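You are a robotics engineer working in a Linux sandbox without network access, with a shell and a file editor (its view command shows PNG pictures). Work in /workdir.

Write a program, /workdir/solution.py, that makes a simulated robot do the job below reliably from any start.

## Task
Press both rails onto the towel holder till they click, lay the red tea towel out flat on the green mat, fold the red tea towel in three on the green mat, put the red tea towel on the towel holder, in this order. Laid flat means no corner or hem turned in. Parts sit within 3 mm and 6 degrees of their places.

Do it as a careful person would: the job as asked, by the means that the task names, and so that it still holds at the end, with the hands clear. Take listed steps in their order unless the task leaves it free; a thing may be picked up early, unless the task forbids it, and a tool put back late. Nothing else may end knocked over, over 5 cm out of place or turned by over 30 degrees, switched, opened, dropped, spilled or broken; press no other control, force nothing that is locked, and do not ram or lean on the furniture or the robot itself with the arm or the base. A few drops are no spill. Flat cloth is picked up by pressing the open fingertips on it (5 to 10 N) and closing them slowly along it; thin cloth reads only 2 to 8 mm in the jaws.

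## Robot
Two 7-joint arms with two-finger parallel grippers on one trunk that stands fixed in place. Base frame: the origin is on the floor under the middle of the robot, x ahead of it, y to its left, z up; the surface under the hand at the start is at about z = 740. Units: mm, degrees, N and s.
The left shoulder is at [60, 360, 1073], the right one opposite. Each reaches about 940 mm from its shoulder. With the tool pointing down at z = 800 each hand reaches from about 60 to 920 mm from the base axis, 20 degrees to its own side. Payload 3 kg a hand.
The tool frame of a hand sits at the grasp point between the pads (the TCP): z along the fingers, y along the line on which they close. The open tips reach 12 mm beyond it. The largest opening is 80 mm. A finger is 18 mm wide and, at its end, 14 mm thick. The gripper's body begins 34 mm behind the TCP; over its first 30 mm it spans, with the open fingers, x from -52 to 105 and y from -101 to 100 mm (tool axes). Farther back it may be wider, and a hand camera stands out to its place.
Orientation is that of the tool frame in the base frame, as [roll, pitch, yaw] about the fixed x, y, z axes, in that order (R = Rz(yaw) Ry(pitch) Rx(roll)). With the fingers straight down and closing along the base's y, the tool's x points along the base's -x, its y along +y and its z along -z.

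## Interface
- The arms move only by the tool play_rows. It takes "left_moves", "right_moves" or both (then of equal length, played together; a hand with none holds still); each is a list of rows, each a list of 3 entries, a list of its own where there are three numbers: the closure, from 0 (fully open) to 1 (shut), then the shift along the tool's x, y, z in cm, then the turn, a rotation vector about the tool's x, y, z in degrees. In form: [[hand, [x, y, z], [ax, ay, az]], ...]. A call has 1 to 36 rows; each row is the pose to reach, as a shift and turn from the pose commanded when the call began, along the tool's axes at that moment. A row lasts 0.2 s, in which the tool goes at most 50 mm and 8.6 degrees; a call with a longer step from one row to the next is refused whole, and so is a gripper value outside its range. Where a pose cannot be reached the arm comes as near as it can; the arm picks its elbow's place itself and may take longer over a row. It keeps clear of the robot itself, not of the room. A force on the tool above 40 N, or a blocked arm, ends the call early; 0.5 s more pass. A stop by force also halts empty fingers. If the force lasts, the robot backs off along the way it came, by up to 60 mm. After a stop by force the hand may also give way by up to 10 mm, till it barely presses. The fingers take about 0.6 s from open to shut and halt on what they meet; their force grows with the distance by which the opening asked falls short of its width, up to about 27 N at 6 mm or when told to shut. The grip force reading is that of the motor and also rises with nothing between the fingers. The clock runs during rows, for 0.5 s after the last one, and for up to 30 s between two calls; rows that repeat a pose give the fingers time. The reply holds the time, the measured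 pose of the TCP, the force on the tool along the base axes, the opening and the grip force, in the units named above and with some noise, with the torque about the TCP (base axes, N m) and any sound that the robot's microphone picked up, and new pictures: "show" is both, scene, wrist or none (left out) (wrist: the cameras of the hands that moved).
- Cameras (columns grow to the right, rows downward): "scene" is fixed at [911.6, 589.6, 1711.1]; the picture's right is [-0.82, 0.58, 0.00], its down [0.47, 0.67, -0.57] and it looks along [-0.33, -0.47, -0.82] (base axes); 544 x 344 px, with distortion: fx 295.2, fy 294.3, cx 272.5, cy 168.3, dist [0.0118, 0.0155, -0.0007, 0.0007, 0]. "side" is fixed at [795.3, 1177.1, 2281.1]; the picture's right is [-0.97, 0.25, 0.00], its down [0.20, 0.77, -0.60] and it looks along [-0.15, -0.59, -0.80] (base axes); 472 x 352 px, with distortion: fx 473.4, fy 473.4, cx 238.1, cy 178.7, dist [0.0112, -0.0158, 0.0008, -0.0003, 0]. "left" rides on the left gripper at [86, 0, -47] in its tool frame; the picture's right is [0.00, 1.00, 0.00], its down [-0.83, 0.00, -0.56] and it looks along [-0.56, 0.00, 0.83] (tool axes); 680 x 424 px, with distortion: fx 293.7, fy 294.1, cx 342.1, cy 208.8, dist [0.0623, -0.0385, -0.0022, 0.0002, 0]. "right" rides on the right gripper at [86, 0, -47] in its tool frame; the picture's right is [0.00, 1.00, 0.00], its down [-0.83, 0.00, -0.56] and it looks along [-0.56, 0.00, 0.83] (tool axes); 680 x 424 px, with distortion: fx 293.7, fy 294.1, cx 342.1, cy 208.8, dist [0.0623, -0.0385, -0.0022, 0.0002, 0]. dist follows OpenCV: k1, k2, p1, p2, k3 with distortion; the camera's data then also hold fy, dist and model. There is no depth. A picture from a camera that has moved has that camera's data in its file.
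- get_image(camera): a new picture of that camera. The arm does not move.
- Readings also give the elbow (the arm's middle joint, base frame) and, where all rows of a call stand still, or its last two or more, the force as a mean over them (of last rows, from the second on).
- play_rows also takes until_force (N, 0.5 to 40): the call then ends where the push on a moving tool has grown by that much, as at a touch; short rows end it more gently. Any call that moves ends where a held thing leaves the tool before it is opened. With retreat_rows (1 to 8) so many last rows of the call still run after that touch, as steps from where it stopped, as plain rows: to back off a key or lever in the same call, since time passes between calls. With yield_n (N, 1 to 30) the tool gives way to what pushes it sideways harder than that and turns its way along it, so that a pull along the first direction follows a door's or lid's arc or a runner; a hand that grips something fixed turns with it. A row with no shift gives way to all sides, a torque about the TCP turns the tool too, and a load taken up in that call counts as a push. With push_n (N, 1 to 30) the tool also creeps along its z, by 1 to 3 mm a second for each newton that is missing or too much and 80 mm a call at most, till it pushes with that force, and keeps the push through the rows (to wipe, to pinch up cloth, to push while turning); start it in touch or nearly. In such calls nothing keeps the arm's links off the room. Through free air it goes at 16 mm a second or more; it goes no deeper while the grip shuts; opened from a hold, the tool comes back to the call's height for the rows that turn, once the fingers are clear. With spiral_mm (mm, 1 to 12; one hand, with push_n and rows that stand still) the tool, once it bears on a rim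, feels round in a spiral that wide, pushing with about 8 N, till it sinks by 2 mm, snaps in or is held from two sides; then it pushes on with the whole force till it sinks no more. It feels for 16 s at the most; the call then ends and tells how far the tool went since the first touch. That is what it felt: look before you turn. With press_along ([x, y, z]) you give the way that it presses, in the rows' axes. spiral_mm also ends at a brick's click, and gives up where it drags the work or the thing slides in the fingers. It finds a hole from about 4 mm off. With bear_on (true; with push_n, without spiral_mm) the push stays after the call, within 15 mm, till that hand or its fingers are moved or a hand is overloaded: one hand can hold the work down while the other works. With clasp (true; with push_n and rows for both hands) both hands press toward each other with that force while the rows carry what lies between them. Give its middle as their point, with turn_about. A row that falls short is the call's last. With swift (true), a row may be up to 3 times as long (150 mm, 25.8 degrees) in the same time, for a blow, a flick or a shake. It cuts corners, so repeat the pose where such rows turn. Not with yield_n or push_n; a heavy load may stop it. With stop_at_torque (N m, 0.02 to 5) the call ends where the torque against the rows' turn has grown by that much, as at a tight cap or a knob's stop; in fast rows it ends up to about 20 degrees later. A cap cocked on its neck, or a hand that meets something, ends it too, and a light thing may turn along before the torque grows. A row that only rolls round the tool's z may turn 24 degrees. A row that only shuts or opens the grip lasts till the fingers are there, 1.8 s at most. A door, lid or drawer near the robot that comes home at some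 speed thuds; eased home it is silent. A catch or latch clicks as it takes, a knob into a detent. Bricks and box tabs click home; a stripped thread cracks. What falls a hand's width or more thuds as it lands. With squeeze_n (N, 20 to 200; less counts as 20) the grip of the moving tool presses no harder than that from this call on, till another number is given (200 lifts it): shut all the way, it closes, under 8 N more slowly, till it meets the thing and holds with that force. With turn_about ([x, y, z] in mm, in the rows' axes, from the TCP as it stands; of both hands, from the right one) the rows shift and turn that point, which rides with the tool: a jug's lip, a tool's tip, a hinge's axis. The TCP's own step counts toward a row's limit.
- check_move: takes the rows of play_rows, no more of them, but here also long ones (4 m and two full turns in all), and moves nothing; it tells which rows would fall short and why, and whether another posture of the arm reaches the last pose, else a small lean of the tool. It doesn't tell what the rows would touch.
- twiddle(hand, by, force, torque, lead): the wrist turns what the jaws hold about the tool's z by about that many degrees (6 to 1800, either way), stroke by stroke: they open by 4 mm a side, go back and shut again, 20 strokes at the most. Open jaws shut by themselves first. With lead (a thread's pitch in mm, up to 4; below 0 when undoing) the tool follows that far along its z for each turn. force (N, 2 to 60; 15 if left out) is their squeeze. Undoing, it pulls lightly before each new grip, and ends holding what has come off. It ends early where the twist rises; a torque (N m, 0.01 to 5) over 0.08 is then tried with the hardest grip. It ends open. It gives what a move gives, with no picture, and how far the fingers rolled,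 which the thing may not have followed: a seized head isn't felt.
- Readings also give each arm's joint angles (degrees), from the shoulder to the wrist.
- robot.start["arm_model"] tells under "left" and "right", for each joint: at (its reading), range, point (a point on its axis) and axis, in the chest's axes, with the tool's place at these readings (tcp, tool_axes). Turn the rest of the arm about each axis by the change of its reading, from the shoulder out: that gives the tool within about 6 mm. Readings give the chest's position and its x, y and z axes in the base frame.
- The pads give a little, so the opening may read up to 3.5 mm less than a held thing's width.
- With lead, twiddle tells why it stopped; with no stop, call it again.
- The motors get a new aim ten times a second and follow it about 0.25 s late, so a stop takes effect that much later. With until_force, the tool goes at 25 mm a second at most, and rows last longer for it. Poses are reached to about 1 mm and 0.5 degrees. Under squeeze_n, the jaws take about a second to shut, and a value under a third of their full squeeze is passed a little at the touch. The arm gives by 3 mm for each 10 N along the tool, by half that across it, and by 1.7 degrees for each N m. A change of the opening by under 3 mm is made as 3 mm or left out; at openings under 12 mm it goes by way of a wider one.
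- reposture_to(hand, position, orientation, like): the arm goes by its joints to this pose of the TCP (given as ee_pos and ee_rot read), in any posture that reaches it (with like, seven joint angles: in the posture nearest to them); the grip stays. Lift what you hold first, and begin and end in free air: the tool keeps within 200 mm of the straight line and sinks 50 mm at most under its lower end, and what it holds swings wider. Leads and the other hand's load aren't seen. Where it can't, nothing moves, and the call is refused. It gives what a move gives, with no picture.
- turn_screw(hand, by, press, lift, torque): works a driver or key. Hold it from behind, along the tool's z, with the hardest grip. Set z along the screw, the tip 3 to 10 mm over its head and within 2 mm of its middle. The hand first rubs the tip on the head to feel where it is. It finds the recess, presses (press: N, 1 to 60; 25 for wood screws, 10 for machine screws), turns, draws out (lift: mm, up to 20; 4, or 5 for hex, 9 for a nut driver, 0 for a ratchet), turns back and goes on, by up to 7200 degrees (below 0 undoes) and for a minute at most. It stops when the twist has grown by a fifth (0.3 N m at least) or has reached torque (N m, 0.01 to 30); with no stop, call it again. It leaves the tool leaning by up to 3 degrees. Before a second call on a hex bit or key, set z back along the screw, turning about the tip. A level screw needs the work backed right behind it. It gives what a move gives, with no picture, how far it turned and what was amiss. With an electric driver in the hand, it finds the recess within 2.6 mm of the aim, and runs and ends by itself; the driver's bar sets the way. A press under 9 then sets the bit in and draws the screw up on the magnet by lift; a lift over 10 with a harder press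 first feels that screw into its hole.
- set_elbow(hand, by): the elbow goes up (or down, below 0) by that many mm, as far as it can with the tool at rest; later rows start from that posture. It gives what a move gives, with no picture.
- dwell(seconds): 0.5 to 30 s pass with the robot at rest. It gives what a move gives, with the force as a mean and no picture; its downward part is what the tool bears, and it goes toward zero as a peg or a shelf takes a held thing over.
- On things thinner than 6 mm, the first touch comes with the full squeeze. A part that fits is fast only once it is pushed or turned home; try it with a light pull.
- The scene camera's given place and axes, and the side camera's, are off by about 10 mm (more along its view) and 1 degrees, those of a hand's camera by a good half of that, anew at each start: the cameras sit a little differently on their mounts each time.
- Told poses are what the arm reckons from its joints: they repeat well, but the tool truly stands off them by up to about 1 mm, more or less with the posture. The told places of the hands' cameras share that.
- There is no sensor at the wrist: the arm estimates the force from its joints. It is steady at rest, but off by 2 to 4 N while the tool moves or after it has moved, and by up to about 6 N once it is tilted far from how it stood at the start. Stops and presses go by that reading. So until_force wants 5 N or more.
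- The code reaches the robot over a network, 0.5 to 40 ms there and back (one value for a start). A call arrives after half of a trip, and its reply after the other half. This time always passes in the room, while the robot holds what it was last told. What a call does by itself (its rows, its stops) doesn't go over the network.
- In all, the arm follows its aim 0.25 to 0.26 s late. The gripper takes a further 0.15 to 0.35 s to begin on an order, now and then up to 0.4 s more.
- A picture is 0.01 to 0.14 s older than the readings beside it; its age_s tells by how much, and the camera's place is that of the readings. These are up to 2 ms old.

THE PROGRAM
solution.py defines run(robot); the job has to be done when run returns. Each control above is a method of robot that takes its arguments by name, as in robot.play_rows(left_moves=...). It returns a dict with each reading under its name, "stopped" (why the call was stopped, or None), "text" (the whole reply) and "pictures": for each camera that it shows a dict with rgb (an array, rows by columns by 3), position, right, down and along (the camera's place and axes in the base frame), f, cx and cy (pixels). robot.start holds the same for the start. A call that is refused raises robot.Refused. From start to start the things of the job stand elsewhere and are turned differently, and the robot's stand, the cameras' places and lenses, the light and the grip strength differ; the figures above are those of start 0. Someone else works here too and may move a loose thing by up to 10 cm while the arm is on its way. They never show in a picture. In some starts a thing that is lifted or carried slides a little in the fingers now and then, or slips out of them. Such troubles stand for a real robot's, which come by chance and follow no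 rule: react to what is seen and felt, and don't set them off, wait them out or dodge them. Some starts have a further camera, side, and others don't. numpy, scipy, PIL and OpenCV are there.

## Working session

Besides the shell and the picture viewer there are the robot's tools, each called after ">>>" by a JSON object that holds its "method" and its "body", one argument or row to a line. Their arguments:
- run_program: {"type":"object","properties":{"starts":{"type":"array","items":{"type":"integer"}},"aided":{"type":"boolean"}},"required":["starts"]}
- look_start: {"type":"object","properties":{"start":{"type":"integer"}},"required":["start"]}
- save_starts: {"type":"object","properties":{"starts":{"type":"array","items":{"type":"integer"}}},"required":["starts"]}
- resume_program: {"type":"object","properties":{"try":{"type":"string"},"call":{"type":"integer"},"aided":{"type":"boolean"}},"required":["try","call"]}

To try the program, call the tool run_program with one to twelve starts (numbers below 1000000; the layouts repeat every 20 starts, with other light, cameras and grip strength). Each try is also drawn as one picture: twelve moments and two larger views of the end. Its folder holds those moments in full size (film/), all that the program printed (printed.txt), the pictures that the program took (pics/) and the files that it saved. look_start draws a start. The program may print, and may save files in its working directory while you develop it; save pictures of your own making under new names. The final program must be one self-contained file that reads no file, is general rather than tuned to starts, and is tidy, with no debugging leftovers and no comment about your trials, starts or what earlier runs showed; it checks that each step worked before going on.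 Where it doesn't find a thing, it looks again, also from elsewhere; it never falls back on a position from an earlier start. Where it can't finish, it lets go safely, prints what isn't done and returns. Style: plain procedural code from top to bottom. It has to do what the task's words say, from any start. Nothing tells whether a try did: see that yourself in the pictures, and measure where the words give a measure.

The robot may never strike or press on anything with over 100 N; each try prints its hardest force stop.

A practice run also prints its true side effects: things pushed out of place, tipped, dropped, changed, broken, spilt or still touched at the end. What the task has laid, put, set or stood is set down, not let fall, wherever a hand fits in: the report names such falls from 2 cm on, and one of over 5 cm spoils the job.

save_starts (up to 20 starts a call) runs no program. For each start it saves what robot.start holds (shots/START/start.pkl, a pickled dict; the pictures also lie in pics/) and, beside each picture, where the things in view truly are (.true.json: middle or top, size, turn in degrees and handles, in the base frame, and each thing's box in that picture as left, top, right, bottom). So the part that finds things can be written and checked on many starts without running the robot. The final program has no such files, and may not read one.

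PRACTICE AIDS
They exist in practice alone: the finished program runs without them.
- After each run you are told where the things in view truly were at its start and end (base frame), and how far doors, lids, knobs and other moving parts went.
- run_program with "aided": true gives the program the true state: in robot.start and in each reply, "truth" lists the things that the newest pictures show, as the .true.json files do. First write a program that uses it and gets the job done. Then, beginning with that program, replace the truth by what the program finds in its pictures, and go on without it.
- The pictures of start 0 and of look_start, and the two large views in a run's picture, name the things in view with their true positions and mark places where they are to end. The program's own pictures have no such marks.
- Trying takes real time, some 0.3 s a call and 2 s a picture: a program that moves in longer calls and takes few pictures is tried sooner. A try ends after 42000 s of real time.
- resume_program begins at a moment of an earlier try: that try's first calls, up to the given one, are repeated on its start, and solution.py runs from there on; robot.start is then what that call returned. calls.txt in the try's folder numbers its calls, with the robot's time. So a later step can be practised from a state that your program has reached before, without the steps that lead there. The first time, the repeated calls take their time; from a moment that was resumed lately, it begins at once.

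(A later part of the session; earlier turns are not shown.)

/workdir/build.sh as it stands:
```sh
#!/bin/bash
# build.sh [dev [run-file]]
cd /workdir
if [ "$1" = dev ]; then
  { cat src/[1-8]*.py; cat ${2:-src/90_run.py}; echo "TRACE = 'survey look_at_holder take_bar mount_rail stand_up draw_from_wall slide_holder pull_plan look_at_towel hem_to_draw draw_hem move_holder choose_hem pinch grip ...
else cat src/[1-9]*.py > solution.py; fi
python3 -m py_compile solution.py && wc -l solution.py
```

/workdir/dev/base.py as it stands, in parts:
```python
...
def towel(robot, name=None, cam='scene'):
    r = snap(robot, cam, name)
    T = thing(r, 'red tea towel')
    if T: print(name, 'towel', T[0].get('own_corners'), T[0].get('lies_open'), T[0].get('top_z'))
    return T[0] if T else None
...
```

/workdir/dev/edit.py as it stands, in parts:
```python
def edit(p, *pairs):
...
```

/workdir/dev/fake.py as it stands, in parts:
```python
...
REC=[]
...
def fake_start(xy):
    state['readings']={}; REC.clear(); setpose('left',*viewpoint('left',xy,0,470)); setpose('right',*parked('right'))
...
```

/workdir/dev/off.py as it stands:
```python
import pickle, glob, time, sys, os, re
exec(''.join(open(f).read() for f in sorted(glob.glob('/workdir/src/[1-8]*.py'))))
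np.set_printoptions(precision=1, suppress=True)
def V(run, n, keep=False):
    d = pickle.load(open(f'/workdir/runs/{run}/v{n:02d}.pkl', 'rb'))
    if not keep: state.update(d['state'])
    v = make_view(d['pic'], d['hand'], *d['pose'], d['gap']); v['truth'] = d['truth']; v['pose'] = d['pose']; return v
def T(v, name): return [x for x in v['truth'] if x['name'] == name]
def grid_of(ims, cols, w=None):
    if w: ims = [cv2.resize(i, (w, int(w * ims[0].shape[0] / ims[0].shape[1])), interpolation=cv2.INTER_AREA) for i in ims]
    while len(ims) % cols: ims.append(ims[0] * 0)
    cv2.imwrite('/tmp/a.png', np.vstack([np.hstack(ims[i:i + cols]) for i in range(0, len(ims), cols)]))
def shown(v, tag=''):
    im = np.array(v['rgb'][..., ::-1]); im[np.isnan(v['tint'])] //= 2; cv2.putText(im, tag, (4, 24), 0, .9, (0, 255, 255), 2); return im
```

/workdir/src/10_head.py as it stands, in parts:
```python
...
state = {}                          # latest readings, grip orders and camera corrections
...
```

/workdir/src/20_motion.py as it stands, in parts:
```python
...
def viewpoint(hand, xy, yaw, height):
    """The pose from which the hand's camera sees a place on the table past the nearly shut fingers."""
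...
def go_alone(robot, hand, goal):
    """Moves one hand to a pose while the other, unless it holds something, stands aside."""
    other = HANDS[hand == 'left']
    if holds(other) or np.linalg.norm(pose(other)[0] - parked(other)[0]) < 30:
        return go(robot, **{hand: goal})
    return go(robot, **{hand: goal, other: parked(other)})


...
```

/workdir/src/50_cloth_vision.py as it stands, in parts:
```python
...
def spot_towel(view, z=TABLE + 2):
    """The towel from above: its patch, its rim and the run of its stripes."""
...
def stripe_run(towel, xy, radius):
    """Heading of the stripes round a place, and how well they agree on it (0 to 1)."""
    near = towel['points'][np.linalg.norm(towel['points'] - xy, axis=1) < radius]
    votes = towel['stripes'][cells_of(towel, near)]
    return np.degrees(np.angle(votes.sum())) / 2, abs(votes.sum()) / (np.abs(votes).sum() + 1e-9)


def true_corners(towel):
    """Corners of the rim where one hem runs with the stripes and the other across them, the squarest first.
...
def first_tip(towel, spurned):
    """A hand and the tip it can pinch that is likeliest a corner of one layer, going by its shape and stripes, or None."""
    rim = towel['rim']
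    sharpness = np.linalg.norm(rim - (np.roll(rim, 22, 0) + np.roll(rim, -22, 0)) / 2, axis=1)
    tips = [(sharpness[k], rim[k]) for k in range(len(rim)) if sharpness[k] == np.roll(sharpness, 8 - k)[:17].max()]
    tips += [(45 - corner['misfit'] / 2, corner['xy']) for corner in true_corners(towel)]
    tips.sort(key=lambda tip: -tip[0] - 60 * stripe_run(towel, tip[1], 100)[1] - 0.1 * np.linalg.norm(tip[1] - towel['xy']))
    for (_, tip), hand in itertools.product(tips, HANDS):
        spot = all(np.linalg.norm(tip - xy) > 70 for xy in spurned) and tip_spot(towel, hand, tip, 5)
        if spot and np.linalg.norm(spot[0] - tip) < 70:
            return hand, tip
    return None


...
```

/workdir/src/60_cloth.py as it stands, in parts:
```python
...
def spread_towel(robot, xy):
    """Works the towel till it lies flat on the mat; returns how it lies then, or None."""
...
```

```bash
cd /workdir; cat src/60_cloth.py
```

```text
# ---------------------------------------------------------------- handling the towel

def touch_down(robot, poses, opening):
    """Brings the open fingertips down to these poses on the cloth."""
    farthest = max(touch[0] for touch, _ in poses.values())
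    above = {hand: (touch + [0, 0, 45 if touch[0] < farthest - 100 else 95], axes, opening)
             for hand, (touch, axes) in poses.items()}
    if not (go(robot, **above) if len(above) == 2 else go_alone(robot, *next(iter(above.items())))):
        return False
    return travel(robot, **{hand: [(touch + [0, 0, rise], axes) for rise in (28, 14, 5, 0)]
                            for hand, (touch, axes) in poses.items()})


def pinch(robot, spots, opening=60):
    """Presses the open fingertips on the cloth and shuts them along it."""
    if not touch_down(robot, pinch_poses(spots)[0], opening):
        return False
    for shares in ((1, 1, 1, 1, 0.8, 0.6, 0.4, 0.2, 0, 0), (0, 0, 0)):
        if play(robot, {hand: [pose(hand) + (opening * share,) for share in shares] for hand in spots}, push_n=8):
            break
    travel(robot, rest=1, **{hand: [(pose(hand)[0] + [0, 0, 12], pose(hand)[1])] for hand in spots})
    return holds(*spots)


def draw_hem(robot, spots, shifts):
    """Presses the open fingertips on a hem and slides it over the mat, which pulls the ridges out of the towel."""
    lasts, _ = pinch_poses({hand: (xy + shifts[hand], yaw) for hand, (xy, yaw) in spots.items()})
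    if touch_down(robot, {hand: (last - at(shifts[hand], 0), axes) for hand, (last, axes) in lasts.items()}, 60):
        longest = max(np.linalg.norm(shift) for shift in shifts.values())
        steps = np.r_[0, 0, 0, np.linspace(0, 1, 6 + int(longest / 14))]
        play(robot, {hand: [(pose(hand)[0] + s * at(shift, 0), pose(hand)[1], 60) for s in steps]
                     for hand, shift in shifts.items()}, push_n=7)
    lift_off(robot, HANDS)


def put_down(robot):
    """Lowers whatever cloth is still held to the table, away from its edge and from the holder, and opens both hands."""
    high = [hand for hand in HANDS if holds(hand) and pose(hand)[0][2] > surface(pose(hand)[0][:2]) + 45]
    if high:
        middle = state['mat']['xy']
        places = np.array([pose(hand)[0] for hand in high])
        shift = np.array([np.clip(middle[0] + 20, 500, 640) - places[:, 0].mean(), max(middle[1] - 150 - places[:, 1].min(), 0), 0])
        for hand in HANDS:
            if hand not in high and not holds(hand):
                go(robot, **{hand: parked(hand)})
        for step in (40, 20):
            routes = {hand: [leaning(hand, place + shift, yaw_of(pose(hand)[1])),
                             pitched(hand, at(place + shift, TABLE + 28), yaw_of(pose(hand)[1]))]
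                      for hand, place in zip(high, places)}
            if max(pose(hand)[0][2] for hand in high) > TABLE + 45:
                travel(robot, step=step, **routes)
                places = np.array([pose(hand)[0] for hand in high])
                shift = np.array([40, 0, 0])
    shut = [hand for hand in HANDS if state['opening'][hand] == 0]
    if shut:
        let_go(robot, shut, 60)


def grip_tip(robot, hand, towel, tip):
    """Pinches the towel as near to a point of its rim as both fingertips fit, and farther in if that fails."""
    for attempt in range(3):
        spot = towel and tip_spot(towel, hand, tip, 5 + 25 * attempt)
        if not spot:
            break
        if pinch(robot, {hand: spot}, opening=56 + 6 * attempt):
            return True
        let_go(robot, [hand], 60)
        towel = spot_towel(look(robot, hand, spot[0], 0, 400))
    return False


def hang_and_trail(robot, hand):
    """Lets the towel hang from one hand, then lays it in a band toward that hand's side; returns where the band begins."""
    middle = state['mat']['xy']
    if hand == 'left':
        yaw, first, last = -70, middle[1] / 2 - 60, middle[1] / 2 + 450
    else:
        yaw, first, last = 70, min(middle[1] + 280, 215), max(middle[1] - 230, state['board']['xy'][1] + holder_reach()[0] + 105)
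    begin = np.array([np.clip(middle[0] - 20, 470, 570), first])
    position, axes = pose(hand)
    lifted = at(position, 1050) + 0.3 * at(begin - position[:2], 0)
    route = [(position + [0, 0, 60], axes), leaning(hand, lifted, easy_yaw(hand, lifted)), leaning(hand, at(begin, 1275), yaw)]
    if travel(robot, rest=3, **{hand: route}) and holds(hand):
        if travel(robot, **{hand: [pitched(hand, at((begin[0], last), 775), yaw)]}) and holds(hand):
            return begin
    return None


def carry_both(robot, turns, places, **options):
    """Takes both hands through (middle, z, half their distance, yaw), each turned by its own angle from that yaw."""
    route = []
    for middle, z, half, yaw in places:
        tilted = pitchings if z < 800 else leanings
        route.append(easiest({hand: tilted(hand, at(middle + side * half * way(yaw + 90), z), yaw + turns[hand])
                              for hand, side in zip(HANDS, (1, -1))})[0])
    if not travel(robot, **options, **{hand: [poses[hand] for poses in route] for hand in HANDS}):
        return False
    return holds(*HANDS) and all(np.linalg.norm(pose(hand)[0] - route[-1][hand][0]) < 25 for hand in HANDS)


def between_hands():
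    """The middle between the hands, half their distance, and the way they face."""
    left, right = pose('left')[0][:2], pose('right')[0][:2]
    return (left + right) / 2, np.linalg.norm(left - right) / 2, nearest_turn(heading(left - right) - 90, 0, 360)


def hang(robot, turns, place, top, widest):
    """Lifts what both hands hold till it hangs free over a place and draws it taut; half its width, or None if it slipped."""
    middle, half, yaw = between_hands()
    half = min(half, widest - 15)
    if not carry_both(robot, turns, [(middle + s * (place - middle), z, half, yaw * turned) for s, z, turned in
                                     ((0.1, 830, 0.8), (0.45, (top + 860) / 2, 0.4), (0.85, top + 15, 0), (1, top, 0))],
                      step=40, rest=1):
        return None
    slack = carry_both(robot, turns, [(place, top, widest, 0)], step=5, until_force=5)
    return between_hands()[1] - (0 if slack else 3) if holds(*HANDS) else None


def hang_and_lay(robot, turns, widest, height, end, onward, landing):
    """Lets the towel hang from both hands at a height and lays it down along x or against it, till they are at `end`."""
    half = hang(robot, turns, end - [onward * (height - 5), 0], TABLE + height, widest)
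    places = [(end + [onward * along, 0], TABLE + up, half, 0) for along, up in landing]
    return bool(half) and carry_both(robot, turns, places[:1], step=35) and carry_both(robot, turns, places[1:], step=12)


def lay_flat(robot, length, onward, y):
    """Lays the towel across the work place, at that y, from the hem of that length whose corners the hands hold.

    The hands come down backward, which makes the flap beyond their pinches fall outward, and then draw the slack out.
    """
    end = np.array([work_place()[0] + onward * SHORT / 2, y])
    hang_and_lay(robot, CAMERAS_OUT, length / 2 - 8, 280 if length == LONG else 415, end, onward, LANDING)


def open_out(robot, towel, spurned):
    """Works toward a lie in which a hem shows; tips that wouldn't be gripped are added to the spurned ones.

    Hung by any part and trailed, the towel ends in a corner. Held there too, it hangs folded on the line between
    the hands, and laid down like that it shows other corners with their hems.
    """
    hand, tip = first_tip(towel, spurned) or (None, None)
    if hand and not grip_tip(robot, hand, towel, tip):
        spurned.append(tip)
        return
    spurned.clear()
    begin = hang_and_trail(robot, hand) if hand else None
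    if begin is None or not holder_aside():
        return
    other, side = ('right', 1) if hand == 'left' else ('left', -1)
    towel = spot_towel(look(robot, other, begin + [0, side * 110], 0, 400))
    if towel and grip_tip(robot, other, towel, towel['rim'][np.argmin(side * towel['rim'][:, 1])]):
        turns = {hand: nearest_turn(yaw_of(pose(hand)[1]) - between_hands()[2], CAMERAS_OUT[hand], 360) for hand in HANDS}
        hang_and_lay(robot, turns, 240, 300, np.array([work_place()[0] + 90, 50]), 1, DIAGONAL_LANDING)


def spread_towel(robot, xy):
    """Works the towel till it lies flat on the mat; returns how it lies then, or None."""
    last_way, lays, open_lays, draws, spurned = 0, 0, 0, 0, []
    while state['readings']['time_s'] < PATIENCE:
        towel = look_at_towel(robot, xy)
        flat = towel and lies_flat(towel, open_lays // 3)
        if not towel or flat and off_mat(towel) < 2:
            return towel
        if not holder_aside() and np.linalg.norm(towel['xy'] - state['board']['xy']) > 200:
            if not move_holder(robot, clear_place()):
                break
            continue
        may_draw = holder_aside() and draws < 2 + 2 * flat
        may_lay = holder_aside() and lays < (8 if towel['opened'] > OPEN else 3)
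        drawing = may_draw and hem_to_draw(towel, state['mat']['xy'] if flat else work_place(), last_way)
        hem = may_lay and not drawing and choose_hem(towel, last_way)
        xy = work_place() + [20, 20]
        if drawing:
            draw_hem(robot, *drawing)
            draws, xy = draws + 1, towel['xy']
        elif hem:
            spots, length, onward = hem
            last_way, lays, open_lays, draws = onward * (length == LONG), lays + 1, open_lays + (towel['opened'] > OPEN), 0
            y = work_place()[1] if length == LONG and towel['opened'] > OPEN else max(work_place()[1], 0)
            xy[1] = y + 20
            if pinch(robot, spots, 56):
                lay_flat(robot, length, onward, y)
        else:
            open_out(robot, towel, spurned)
            last_way, lays, draws, xy = 0, 0, 0, np.array([xy[0], 50])
        put_down(robot)
    return None


def fold_towel(robot, towel, attempt):
    """Lifts the towel at a third of its length, lays its long end on the mat and the two other thirds back over that."""
    choices = fold_pinches(towel)
    if not choices or not pinch(robot, choices[attempt % len(choices)]):
        return False
    held, _, facing = between_hands()
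    onward = -np.sign((towel['xy'] - held) @ way(facing)) * way(0)
    middle = state['mat']['xy']
    hem = middle + [np.clip(520 - middle[0], -50, 50), 80] - LONG / 6 * onward
    half = hang(robot, CAMERAS_OUT, hem - 28 * onward, TABLE + 320, SHORT / 2)
    if not half or not carry_both(robot, CAMERAS_OUT, [(hem + along * onward, TABLE + height, half, 0)
                                                       for along, height in FOLDING], step=20):
        return False
    here = {hand: pose(hand) for hand in HANDS}
    play(robot, {hand: [(position + at(-onward * shift, rise), axes, 30) for shift, rise in
                        ((0, 0), (13, 1), (26, 2), (38, 3), (47, 20), (47, 60))]
                 for hand, (position, axes) in here.items()})
    return True


def carry_plan(towel):
    """Which end of the folded towel to take and at which yaw, and the way and yaw for laying it on the holder."""
    middle, _, _, angle = outline_box(towel)
    strip = towel['points'][np.abs((towel['points'] - middle) @ way(angle + 90)) < 15] - middle
    board, plans = state['board'], []
    for lead, onward, flip in itertools.product((angle, angle + 180), (board['yaw'], board['yaw'] + 180), (-90, 90)):
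        grip = middle + ((strip @ way(lead)).max() - 36) * way(lead)
        begin, end = (board['xy'] + s * way(onward) for s in (-140, 145))
        yaws = [nearest_turn(course + flip, easy_yaw('right', xy), 360) for course, xy in ((lead, grip), (onward, end))]
        strain = max(abs(yaw - easy_yaw('right', xy)) for yaw, xy in zip(yaws, (grip, end)))
        spare = min(spare_reach('right', at(xy, z), down(0)) for xy, z in
                    ((grip, TABLE + 20), (begin, BOARD_TOP + 265), (end, BOARD_TOP + 20)))
        room = min(room_at_wall(xy, yaws[1]) for xy in (begin, end)) - 10 - 200 * over_rails(grip, yaws[0])[0]
        plans.append((min(spare, 10) + 3 * min(room, 0) - max(strain, 90) - 0.05 * abs(yaws[1] - yaws[0]),
                      (grip, way(lead), yaws[0], way(onward), yaws[1])))
    return max(plans, key=lambda item: item[0])[1]


def scoop(robot, grip, outward, yaw):
    """Pinches the folded towel with one fingertip on the mat just past its end, which turns all layers up between the pads."""
    axes = down(yaw, 0, -2.5 * np.sign(outward @ way(yaw + 90)))
    if not go_alone(robot, 'right', (at(grip, TABLE + 70), axes, 80)):
        return False
    travel(robot, right=[(at(grip, TABLE + z), axes) for z in (45, 33, 24, 17)])
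    play(robot, {'right': [pose('right') + (width,) for width in (80, 80, 80, 70, 60, 50, 40, 30, 20, 10, 0, 0)]}, push_n=10)
    travel(robot, step=25, rest=1, right=[(at(grip, TABLE + 30), axes), (at(grip - 25 * outward, TABLE + 100), axes)])
    return holds('right')


def lay_end(robot, xy, onward, yaw):
    """Draws the held end of the folded towel down to a place, and lets the part between the pads fall onward."""
    z, axes = surface(xy) + 19, down(yaw, 8)
    route = [(at(xy - back * onward, z + rise), down(yaw, pitch)) for back, rise, pitch in ((45, 40, 0), (12, 14, 5), (0, 0, 8))]
    if not travel(robot, step=25, rest=1, right=route) or not holds('right'):
        return False
    play(robot, {'right': [(at(xy + on * onward, z + rise), axes, width) for on, rise, width in
                           ((0, 0, 70), (4, 1, 70), (12, 2, 70), (20, 3, 70), (20, 3, 70), (26, 18, 70), (42, 28, 70), (50, 70, 70))]})
    return True


def carry_stack(robot, towel):
    """Lifts the folded towel by one end and draws it onto the holder between the rails; False if it slipped."""
    grip, outward, yaw, onward, last_yaw = carry_plan(towel)
    if not scoop(robot, grip, outward, yaw):
        return False
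    if not 3.3 < gap('right') < 7:
        lay_end(robot, grip + 5 * outward, outward, yaw)
        return False
    middle, end = towel['xy'], state['board']['xy'] + 92 * onward
    top, begin = BAR_HEIGHT + 275, end - 228 * onward
    route = [(at(middle, top - 70), yaw)]
    route += [(at(middle + s * (begin - middle), top), yaw + s * (last_yaw - yaw)) for s in np.sin(np.linspace(0, np.pi / 2, 21)) ** 2]
    route += [(at(begin, BOARD_TOP + 265), last_yaw)]
    if not travel(robot, step=35, rest=5, right=[leaning('right', place, turn) for place, turn in route]) or not holds('right'):
        return False
    travel(robot, step=25, right=[(at(begin + 12 * onward, BOARD_TOP + 222), down(last_yaw))])
    return lay_end(robot, end, onward, last_yaw)
```

```bash
cd /workdir; cat /tmp/d.py; cat dev/hooks.py; cat dev/story.py; cat dev/edit.py
```

```text
exec(open('/workdir/dev/off.py').read())
ims=[]
for f in sorted(glob.glob('/workdir/runs/05[04]*/log.txt')):
    L=open(f).read(); i=L.find('< look_at_towel'); n=int(re.findall(r'photo v(\d+)',L[:i])[-1]); run=f.split('/')[-2]
    v=V(run,n); t=spot_towel(v); C=np.array(T(v,'red tea towel')[0]['own_corners'])[:,:2]
    state['readings']={h+'_width':14 for h in HANDS}; state['opening']={h:14 for h in HANDS}
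    g=first_tip(t,[]); s=g and tip_spot(t,g[0],g[1],5)
    lo,hi=t['xy']-150,t['xy']+150; v['f32']=np.asarray(v['rgb'],np.float32)
    im=np.ascontiguousarray(np.clip(np.nan_to_num(plan(v,'f32',plan_grid(lo,hi,1.3),TABLE+2))[::-1,::-1,::-1]*1.25,0,255).astype(np.uint8))[:228,:228].copy(); px=lambda p:(int((hi[1]-p[1])/1.3),int((hi[0]-p[0])/1.3))
    for k,c in enumerate(C): cv2.putText(im,str(k),(px(c)[0]-4,px(c)[1]+4),0,.5,(255,255,0),1)
    if s: cv2.line(im,px(s[0]-30*way(s[1]+90)),px(s[0]+30*way(s[1]+90)),(255,80,0) if g[0]=='left' else (0,255,255),3)
    cv2.putText(im,'%s %d,%d'%(run[-2:],*t['xy']),(3,14),0,.5,(0,0,0),1); ims.append(im)
grid_of(ims,8)


# ======== development hooks (not part of the final program)
import pickle as _pk, time as _tm, functools as _ft, traceback as _tb
_D = {'n': 0, 'depth': 0, 't0': _tm.time()}
def _fmt(x, d=0):
    if isinstance(x, np.ndarray): return str(np.round(x, 1).tolist()) if x.size < 8 else '<a>'
    if isinstance(x, (float, np.floating)): return ('%.2f' if abs(x) < 2 else '%.1f') % x
    if isinstance(x, dict): return '{' + ' '.join('%s:%s' % (k, _fmt(v, d + 1)) for k, v in x.items() if k not in ('grid', 'mask', 'rim', 'points', 'level', 'stripes', 'paleness', 'size', 'edge', 'swell', 'ends')) + '}'
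    if isinstance(x, (list, tuple)): return '(' + ' '.join(_fmt(v, d + 1) for v in x) + ')'
    return str(x) if isinstance(x, (str, int, bool, np.bool_, type(None), np.integer)) else ''
def _log(*a):
    with open('log.txt', 'a') as f: f.write('%6.1f %4d ' % (state.get('readings', {}).get('time_s', 0), _tm.time() - _D['t0']) + '  ' * _D['depth'] + ' '.join(map(str, a)) + '\n')
def _trace(name):
    fn = globals()[name]
    @_ft.wraps(fn)
    def w(*a, **k):
        _log('>', name, _fmt(a[1:])[:170]); _D['depth'] += 1
        try: r = fn(*a, **k)
        finally: _D['depth'] -= 1
        _log('<', name, _fmt(r)[:260], 'w', gap('left'), gap('right')); return r
    globals()[name] = w
for _n in TRACE:
    if _n in globals(): _trace(_n)
_play = play
def play(robot, rows, **o):
    r = _play(robot, rows, **o); R = state['readings']; _D['calls'] = _D.get('calls', 0) + 1
    odd = [l[:150] for l in R['text'].splitlines() if l.startswith('heard') or 'short' in l or 'reach' in l]
    miss = max(np.linalg.norm(pose(h)[0] - p[-1][0]) for h, p in rows.items())
    with open('joints.txt', 'a') as f:
        for h in rows: f.write('%d %s %s yaw %d tilt %d q %s elbow %s w %s\n' % (_D['calls'], h[0], np.round(pose(h)[0]).astype(int).tolist(), yaw_of(pose(h)[1]), np.degrees(np.arccos(min(-pose(h)[1][2, 2], 1))), np.round(R[h + '_joint angles']).astype(int).tolist(), np.round(R[h + '_elbow']).astype(int).tolist(), gap(h)))
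    if odd or R['stopped'] or miss > 14 or 'push_n' in o:
        _log('! call', _D['calls'], o, *['%s %s F%s w%s' % (h[0], _fmt(pose(h)[0]), _fmt(np.array(R[h + '_contact_force'])), gap(h)) for h in rows], 'miss %.0f' % miss, (R['stopped'] or '')[:90], odd)
    return r
def photo(robot, hand):
    r = robot.get_image(camera=hand); pic = r['pictures'][hand]; _D['n'] += 1; _D['calls'] = _D.get('calls', 0) + 1
    keep = {k: v for k, v in state.items() if k != 'readings'}
    _pk.dump(dict(pic=pic, hand=hand, pose=pose(hand), gap=gap(hand), truth=r.get('truth'), state=keep), open('v%02d.pkl' % _D['n'], 'wb'))
    T = [t for t in r.get('truth') or [] if t['name'] == 'red tea towel']
    _log('photo', 'v%02d' % _D['n'], hand, 'call', _D['calls'], *([T[0].get('lies_open'), np.array(T[0].get('own_corners', [])).astype(int).tolist()] if T else []))
    return make_view(pic, hand, *pose(hand), gap(hand))
_run = run
def run(robot):
    _D['t0'] = _tm.time()
    try: _run(robot)
    except Exception: _log(_tb.format_exc()); print(_tb.format_exc()[-400:])
def peek(robot, tag, cam='scene'):
    r = robot.get_image(camera=cam); _D['calls'] = _D.get('calls', 0) + 1; _D['p'] = _D.get('p', 0) + 1
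    cv2.imwrite('p%02d.png' % _D['p'], r['pictures'][cam]['rgb'][..., ::-1])
    T = [t for t in r.get('truth') or [] if t['name'] == 'red tea towel']
    _log('peek p%02d' % _D['p'], tag, 'call', _D['calls'], 'w', gap('left'), gap('right'), *([T[0].get('lies_open'), np.array(T[0].get('own_corners', [])).astype(int).tolist()] if T else []))
class Late(Exception): pass
LIMIT = globals().get('LIMIT', 5400)
_play2 = play
def play(robot, rows, **o):
    if _tm.time() - _D['t0'] > LIMIT: raise Late()
    return _play2(robot, rows, **o)
_raise = raise_elbow
def raise_elbow(robot, hand):
    before = state['readings']; _raise(robot, hand)
    if state['readings'] is not before:
        _D['calls'] = _D.get('calls', 0) + 1
        _log('! elbow', hand, _fmt(pose(hand)[0]), before[hand + '_elbow'], state['readings'][hand + '_elbow'])
_unroll = unroll
def unroll(robot, hand, *a):
    before = state['readings'][hand + '_joint angles']; r = _unroll(robot, hand, *a)
    if r: _D['calls'] = _D.get('calls', 0) + 1
    if r or abs(before[4]) > 115: _log('! unroll', hand, r, before, state['readings'][hand + '_joint angles'])
    return r
_hl2 = hang_and_lay
def hang_and_lay(robot, *a):
    r = _hl2(robot, *a)
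    if a[1] < 240 and globals().get('CLOSE', True): photo(robot, 'left'); photo(robot, 'right')
    return r
import glob,re,sys,ast
for f in sorted(glob.glob('/workdir/runs/%s_*/log.txt'%sys.argv[1])):
    L=open(f).read().splitlines(); out=[]; last=''
    for i,l in enumerate(L):
        m=re.search(r'photo v(\d+) \w+ call \d+ ?([\d.]+)?',l)
        if m: last='%s:%s'%(m.group(1),(m.group(2) or '')[1:])
        t=l.split()[1] if len(l.split())>1 else ''
        if '< look_at_towel' in l: out.append('['+last+']')
        elif '> open_out' in l: out.append('O')
        elif '< grip_corner' in l: out.append('c' if 'None' not in l.split('grip_corner')[1][:6] else '-')
        elif '< grip_tip' in l: out.append('t' if 'True' in l else 't!')
        elif '< hang_and_trail' in l: out.append('T!' if 'None' in l else 'T')
        elif '< hang_and_lay' in l: out.append('L' if 'True' in l else 'L!')
        elif '> lay_flat' in l: out.append('F'+('+' if '(1' in l else '<'))
        elif '> draw_hem' in l: out.append('D')
        elif '> fold_towel' in l: out.append('FOLD@'+t)
        elif '> carry_stack' in l: out.append('CARRY')
        elif '> move_holder' in l: out.append('MOVE@'+t)
        elif '< pinch False' in l: out.append('p!')
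        elif '! call' in l and 'stopped' in l and 'until_force' not in l: out.append('STOP'+re.search(r'call (\d+)',l).group(1))
    print(f.split('/')[-2],' '.join(out)); print()
def edit(p, *pairs):
    s=open('/workdir/src/'+p).read()
    for a,b in pairs:
        if isinstance(a,tuple):
            i=s.index(a[0]); j=s.index(a[1],i) if a[1] else len(s); s=s[:i]+b+s[j:]
        else:
            assert s.count(a)==1,(p,a); s=s.replace(a,b)
    open('/workdir/src/'+p,'w').write(s)
```

```bash
cd /workdir; cat dev/off.py; cp src/50_cloth_vision.py /tmp/50_before.py; python3 - <<'E'
exec(open('dev/edit.py').read())
edit('50_cloth_vision.py',
 ("    tips += [(45 - corner['misfit'] / 2, corner['xy']) for corner in true_corners(towel)]\n    tips.sort(key=lambda tip: -tip[0] - 60 * stripe_run(towel, tip[1], 100)[1] - 0.1 * np.linalg.norm(tip[1] - towel['xy']))\n",
  "    tips += [(36 - corner['misfit'] / 2, corner['xy']) for corner in true_corners(towel)]\n    tips.sort(key=lambda tip: -tip[0] - 60 * stripe_run(towel, tip[1], 130)[1] - 0.1 * np.linalg.norm(tip[1] - towel['xy'])\n              - 0.12 * tip[1][1])\n"))
E
./build.sh; python3 /tmp/d.py
```

```text
import pickle, glob, time, sys, os, re
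exec(''.join(open(f).read() for f in sorted(glob.glob('/workdir/src/[1-8]*.py'))))
np.set_printoptions(precision=1, suppress=True)
def V(run, n, keep=False):
    d = pickle.load(open(f'/workdir/runs/{run}/v{n:02d}.pkl', 'rb'))
    if not keep: state.update(d['state'])
    v = make_view(d['pic'], d['hand'], *d['pose'], d['gap']); v['truth'] = d['truth']; v['pose'] = d['pose']; return v
def T(v, name): return [x for x in v['truth'] if x['name'] == name]
def grid_of(ims, cols, w=None):
    if w: ims = [cv2.resize(i, (w, int(w * ims[0].shape[0] / ims[0].shape[1])), interpolation=cv2.INTER_AREA) for i in ims]
    while len(ims) % cols: ims.append(ims[0] * 0)
    cv2.imwrite('/tmp/a.png', np.vstack([np.hstack(ims[i:i + cols]) for i in range(0, len(ims), cols)]))
def shown(v, tag=''):
    im = np.array(v['rgb'][..., ::-1]); im[np.isnan(v['tint'])] //= 2; cv2.putText(im, tag, (4, 24), 0, .9, (0, 255, 255), 2); return im
1560 solution.py
```

View /tmp/a.png

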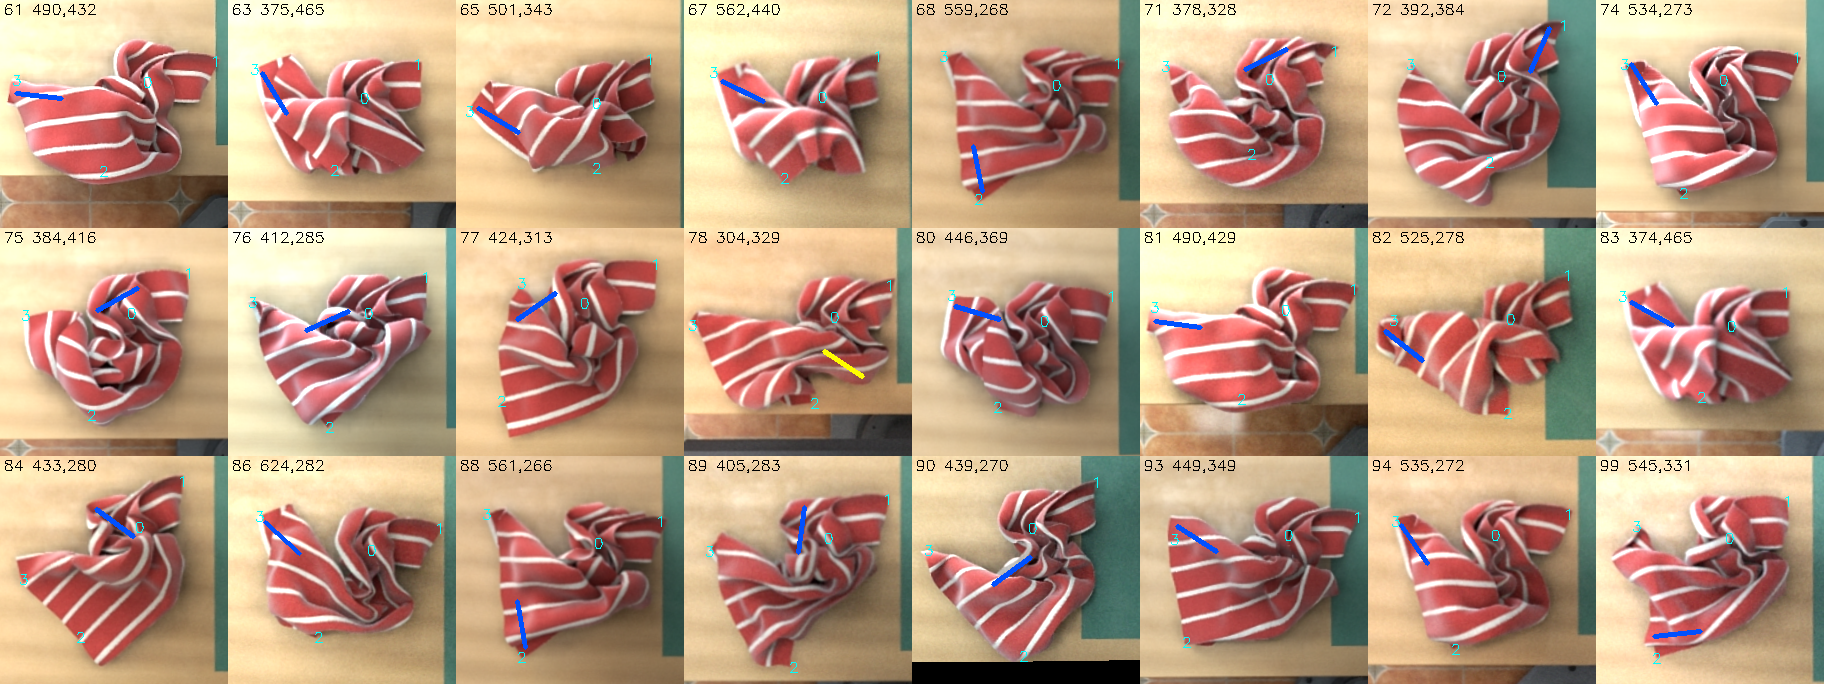

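```bash
cd /workdir; python3 -m pyflakes solution.py 2>&1 | head; cat dev/fake.py | head -60; cat dev/choose.py
```

```text
python3.13: No module named pyflakes
exec(open('/workdir/dev/off.py').read())
REC=[]
def setpose(h,p,a,w):
    state['readings'][h+'_ee_pos']=list(p); state['readings'][h+'_ee_rot']=Rotation.from_matrix(a).as_euler('xyz',degrees=True); state['readings'][h+'_width']=max(w,3); state['opening'][h]=w
def play(robot, rows, **o):
    n=len(next(iter(rows.values()))); g=[]; sp=[]; j7=[]
    for k in range(n):
        for h in rows: setpose(h,*rows[h][k])
        g.append(arm_gap(*[arm_shape(h,*pose(h))[1] for h in HANDS])); sp.append(min(spare_reach(h,*pose(h)) for h in rows))
    REC.append((n,round(min(g)),round(min(sp)))); return True
def raise_elbow(*a): pass
def fake_start(xy):
    state['readings']={}; REC.clear(); setpose('left',*viewpoint('left',xy,0,470)); setpose('right',*parked('right'))
def shifted(t,d):
    t=dict(t)
    for k in ('grid','rim','points','xy'): t[k]=t[k]+d
    return t
def unroll(*a): return False
# choose.py run[,run] lo hi first count: what the rough stage would do at each look
import sys; B=sys.argv[1:]
exec(open('/workdir/dev/towels.py').read().split("if __name__")[0])
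cases=[]
for run in B[0].split(','):
    for f in sorted(glob.glob('/workdir/runs/%s*/log.txt'%run)):
        ph=None
        for l in open(f):
            m=re.search(r'photo v(\d+) \w+ call \d+ ([\d.]+)',l)
            if m: ph=(int(m.group(1)),float(m.group(2)))
            if '< look_at_towel' in l and float(B[1])<=ph[1]<=float(B[2]): cases.append((f.split('/')[-2],ph[0]))
print(len(cases)); ims=[]; step=float(B[6]) if len(B)>6 else 3.0
for run,n in cases[int(B[3]):int(B[3])+int(B[4])]:
    im=cell(run,n,step); v=V(run,n); m=state['mat']['xy']; hi=np.array([850,m[1]+480]); px=lambda p:(int((hi[1]-p[1])/step),int((hi[0]-p[0])/step))
    state['readings']={h+k:val for h in HANDS for k,val in (('_width',14),)}; state['opening']={h:14 for h in HANDS}
    t=spot_towel(v); t0=time.time(); c=choose_hem(t,0)
    if c: spots=c[0]; tag=('L' if c[1]==LONG else 'S')+'%+d'%c[2]
    else:
        g=first_tip(t,[]); tag='O' if g else 'none'; spots={g[0]:tip_spot(t,g[0],g[1],5)} if g else {}
    for k in true_corners(t): cv2.circle(im,px(k['xy']),4,(0,255,0),1)
    for h,(xy,yaw) in spots.items(): cv2.line(im,px(xy-30*way(yaw+90)),px(xy+30*way(yaw+90)),(255,80,0) if h=='left' else (0,255,255),3)
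    cv2.putText(im,tag+' %.1fs'%(time.time()-t0),(3,im.shape[0]-6),0,.5,(255,255,255),2); ims.append(im)
grid_of(ims,int(B[5]))
```

```bash
cd /workdir; cat > /tmp/e.py <<'E'
exec(open('/workdir/dev/fake.py').read())
import traceback
cases=[]
for f in sorted(glob.glob('/workdir/runs/054*/log.txt')):
    ph=None
    for l in open(f):
        m=re.search(r'photo v(\d+) \w+ call \d+ ([\d.]+)',l)
        if m: ph=(int(m.group(1)),float(m.group(2)))
        if '< look_at_towel' in l: cases.append((f.split('/')[-2],)+ph)
print(len(cases))
class Stop(Exception): pass
for run,n,o in cases[::3]:
    v=V(run,n); t=spot_towel(v)
    if t is None: continue
    fake_start(t['xy']); state['readings']['time_s']=0; k=[0]; did=[]
    def look_at_towel(robot,xy,*a):
        k[0]+=1
        if k[0]>1: raise Stop()
        return t
    def look(robot,hand,xy,yaw,h):
        go_alone(robot,hand,viewpoint(hand,xy,yaw,h)); return v
    def move_holder(*a): did.append('move'); return True
    for nm in ('lay_flat','open_out','draw_hem','hang_and_trail'):
        if nm+'_0' not in globals(): globals()[nm+'_0']=globals()[nm]
        globals()[nm]=(lambda nm:(lambda *a:(did.append(nm+(str(a[1:3]) if nm=='lay_flat' else a[1] if nm=='hang_and_trail' else '')),globals()[nm+'_0'](*a))[1]))(nm)
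    try: spread_towel(None,t['xy']); did.append('returned')
    except Stop: pass
    except Exception: traceback.print_exc()
    print(run[-2:],n,o,did,'gap',min([r[1] for r in REC] or [0]),'spare',min([r[2] for r in REC] or [0]))
E
timeout 500 python3 /tmp/e.py
```

```text
147
80 14 0.21 ['open_out', 'hang_and_trailleft'] gap 132 spare 58
80 24 0.37 ['open_out', 'hang_and_trailleft'] gap 132 spare 39
80 31 0.94 ['lay_flat(450.0, np.float64(-1.0))'] gap 112 spare 56
80 36 1.0 ['returned'] gap 0 spare 0
80 42 0.57 ['lay_flat(450.0, np.float64(-1.0))'] gap 117 spare 57
81 14 0.25 ['open_out', 'hang_and_trailleft'] gap 160 spare 13
81 21 0.98 ['returned'] gap 0 spare 0
81 26 0.31 ['open_out', 'hang_and_trailleft'] gap -44 spare 13
82 20 0.83 ['draw_hem'] gap 107 spare 32
82 25 0.69 ['draw_hem'] gap 119 spare 37
82 30 1.0 ['returned'] gap 0 spare 0
82 36 0.33 ['open_out', 'hang_and_trailright'] gap -72 spare 20
82 42 0.17 ['open_out', 'hang_and_trailleft'] gap 99 spare 17
82 50 0.5 ['lay_flat(280.0, np.float64(-1.0))'] gap 29 spare 10
83 18 0.22 ['open_out', 'hang_and_trailleft'] gap 156 spare 52
83 24 0.22 ['open_out', 'hang_and_trailleft'] gap 156 spare 54
83 28 0.36 ['open_out', 'hang_and_trailleft'] gap 156 spare 44
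83 37 0.48 ['lay_flat(280.0, np.float64(-1.0))'] gap 35 spare 11
83 48 0.34 ['open_out', 'hang_and_trailleft'] gap 156 spare 54
84 20 0.33 ['open_out', 'hang_and_trailleft'] gap 86 spare 30
84 30 0.29 ['open_out', 'hang_and_trailleft'] gap 85 spare 30
84 42 0.38 ['open_out', 'hang_and_trailleft'] gap 76 spare 30
84 52 0.61 ['lay_flat(450.0, np.float64(1.0))'] gap 119 spare 44
84 60 0.82 ['draw_hem'] gap 92 spare 38
86 18 0.51 ['lay_flat(450.0, np.float64(-1.0))'] gap 108 spare 43
86 29 0.55 ['open_out', 'hang_and_trailleft'] gap 96 spare 11
86 38 0.45 ['lay_flat(450.0, np.float64(-1.0))'] gap 117 spare 13
86 48 0.36 ['open_out', 'hang_and_trailleft'] gap 96 spare 11
88 20 0.55 ['lay_flat(280.0, np.float64(-1.0))'] gap 28 spare 12
88 28 0.45 ['open_out', 'hang_and_trailleft'] gap 95 spare 12
88 35 0.34 ['open_out', 'hang_and_trailleft'] gap 95 spare 12
89 25 0.56 ['lay_flat(450.0, np.float64(-1.0))'] gap 133 spare 41
89 30 0.72 ['draw_hem'] gap 96 spare 32
89 35 0.99 ['returned'] gap 0 spare 0
89 40 0.32 ['move'] gap 0 spare 0
90 19 0.25 ['open_out', 'hang_and_trailleft'] gap 109 spare 29
90 27 0.33 ['open_out', 'hang_and_trailleft'] gap 109 spare 29
90 38 0.54 ['open_out', 'hang_and_trailleft'] gap 109 spare 29
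90 48 0.58 ['lay_flat(450.0, np.float64(-1.0))'] gap 105 spare 43
93 20 0.7 ['lay_flat(450.0, np.float64(1.0))'] gap 93 spare 60
93 25 0.97 ['returned'] gap 0 spare 0
93 30 0.31 ['open_out', 'hang_and_trailright'] gap -46 spare 27
94 23 0.4 ['open_out', 'hang_and_trailleft'] gap 68 spare 11
94 33 0.62 ['lay_flat(280.0, np.float64(-1.0))'] gap 34 spare 12
94 43 0.5 ['lay_flat(280.0, np.float64(-1.0))'] gap 33 spare 8
94 53 0.55 ['lay_flat(450.0, np.float64(-1.0))'] gap 97 spare 51
99 20 0.3 ['open_out', 'hang_and_trailleft'] gap -1 spare 16
99 25 0.48 ['lay_flat(450.0, np.float64(-1.0))'] gap 99 spare 48
99 36 0.44 ['open_out', 'hang_and_trailleft'] gap 110 spare 17
```

```bash
cd /workdir; sed -i "s/elif '> lay_flat' in l: out.append('F'+('+' if '(1' in l else '<'))/elif '> lay_flat' in l: out.append(('S' if '(280' in l else 'F')+('<' if ' -1' in l.split('lay_flat')[1][:13] else '+'))/" dev/story.py; { echo "LIMIT = 6600"; echo "CLOSE = False"; cat src/90_run.py; } > /tmp/run_dev.py; ./build.sh dev /tmp/run_dev.py; rm -rf dev/src_055; cp -r src dev/src_055
```

```text
1637 solution.py
```

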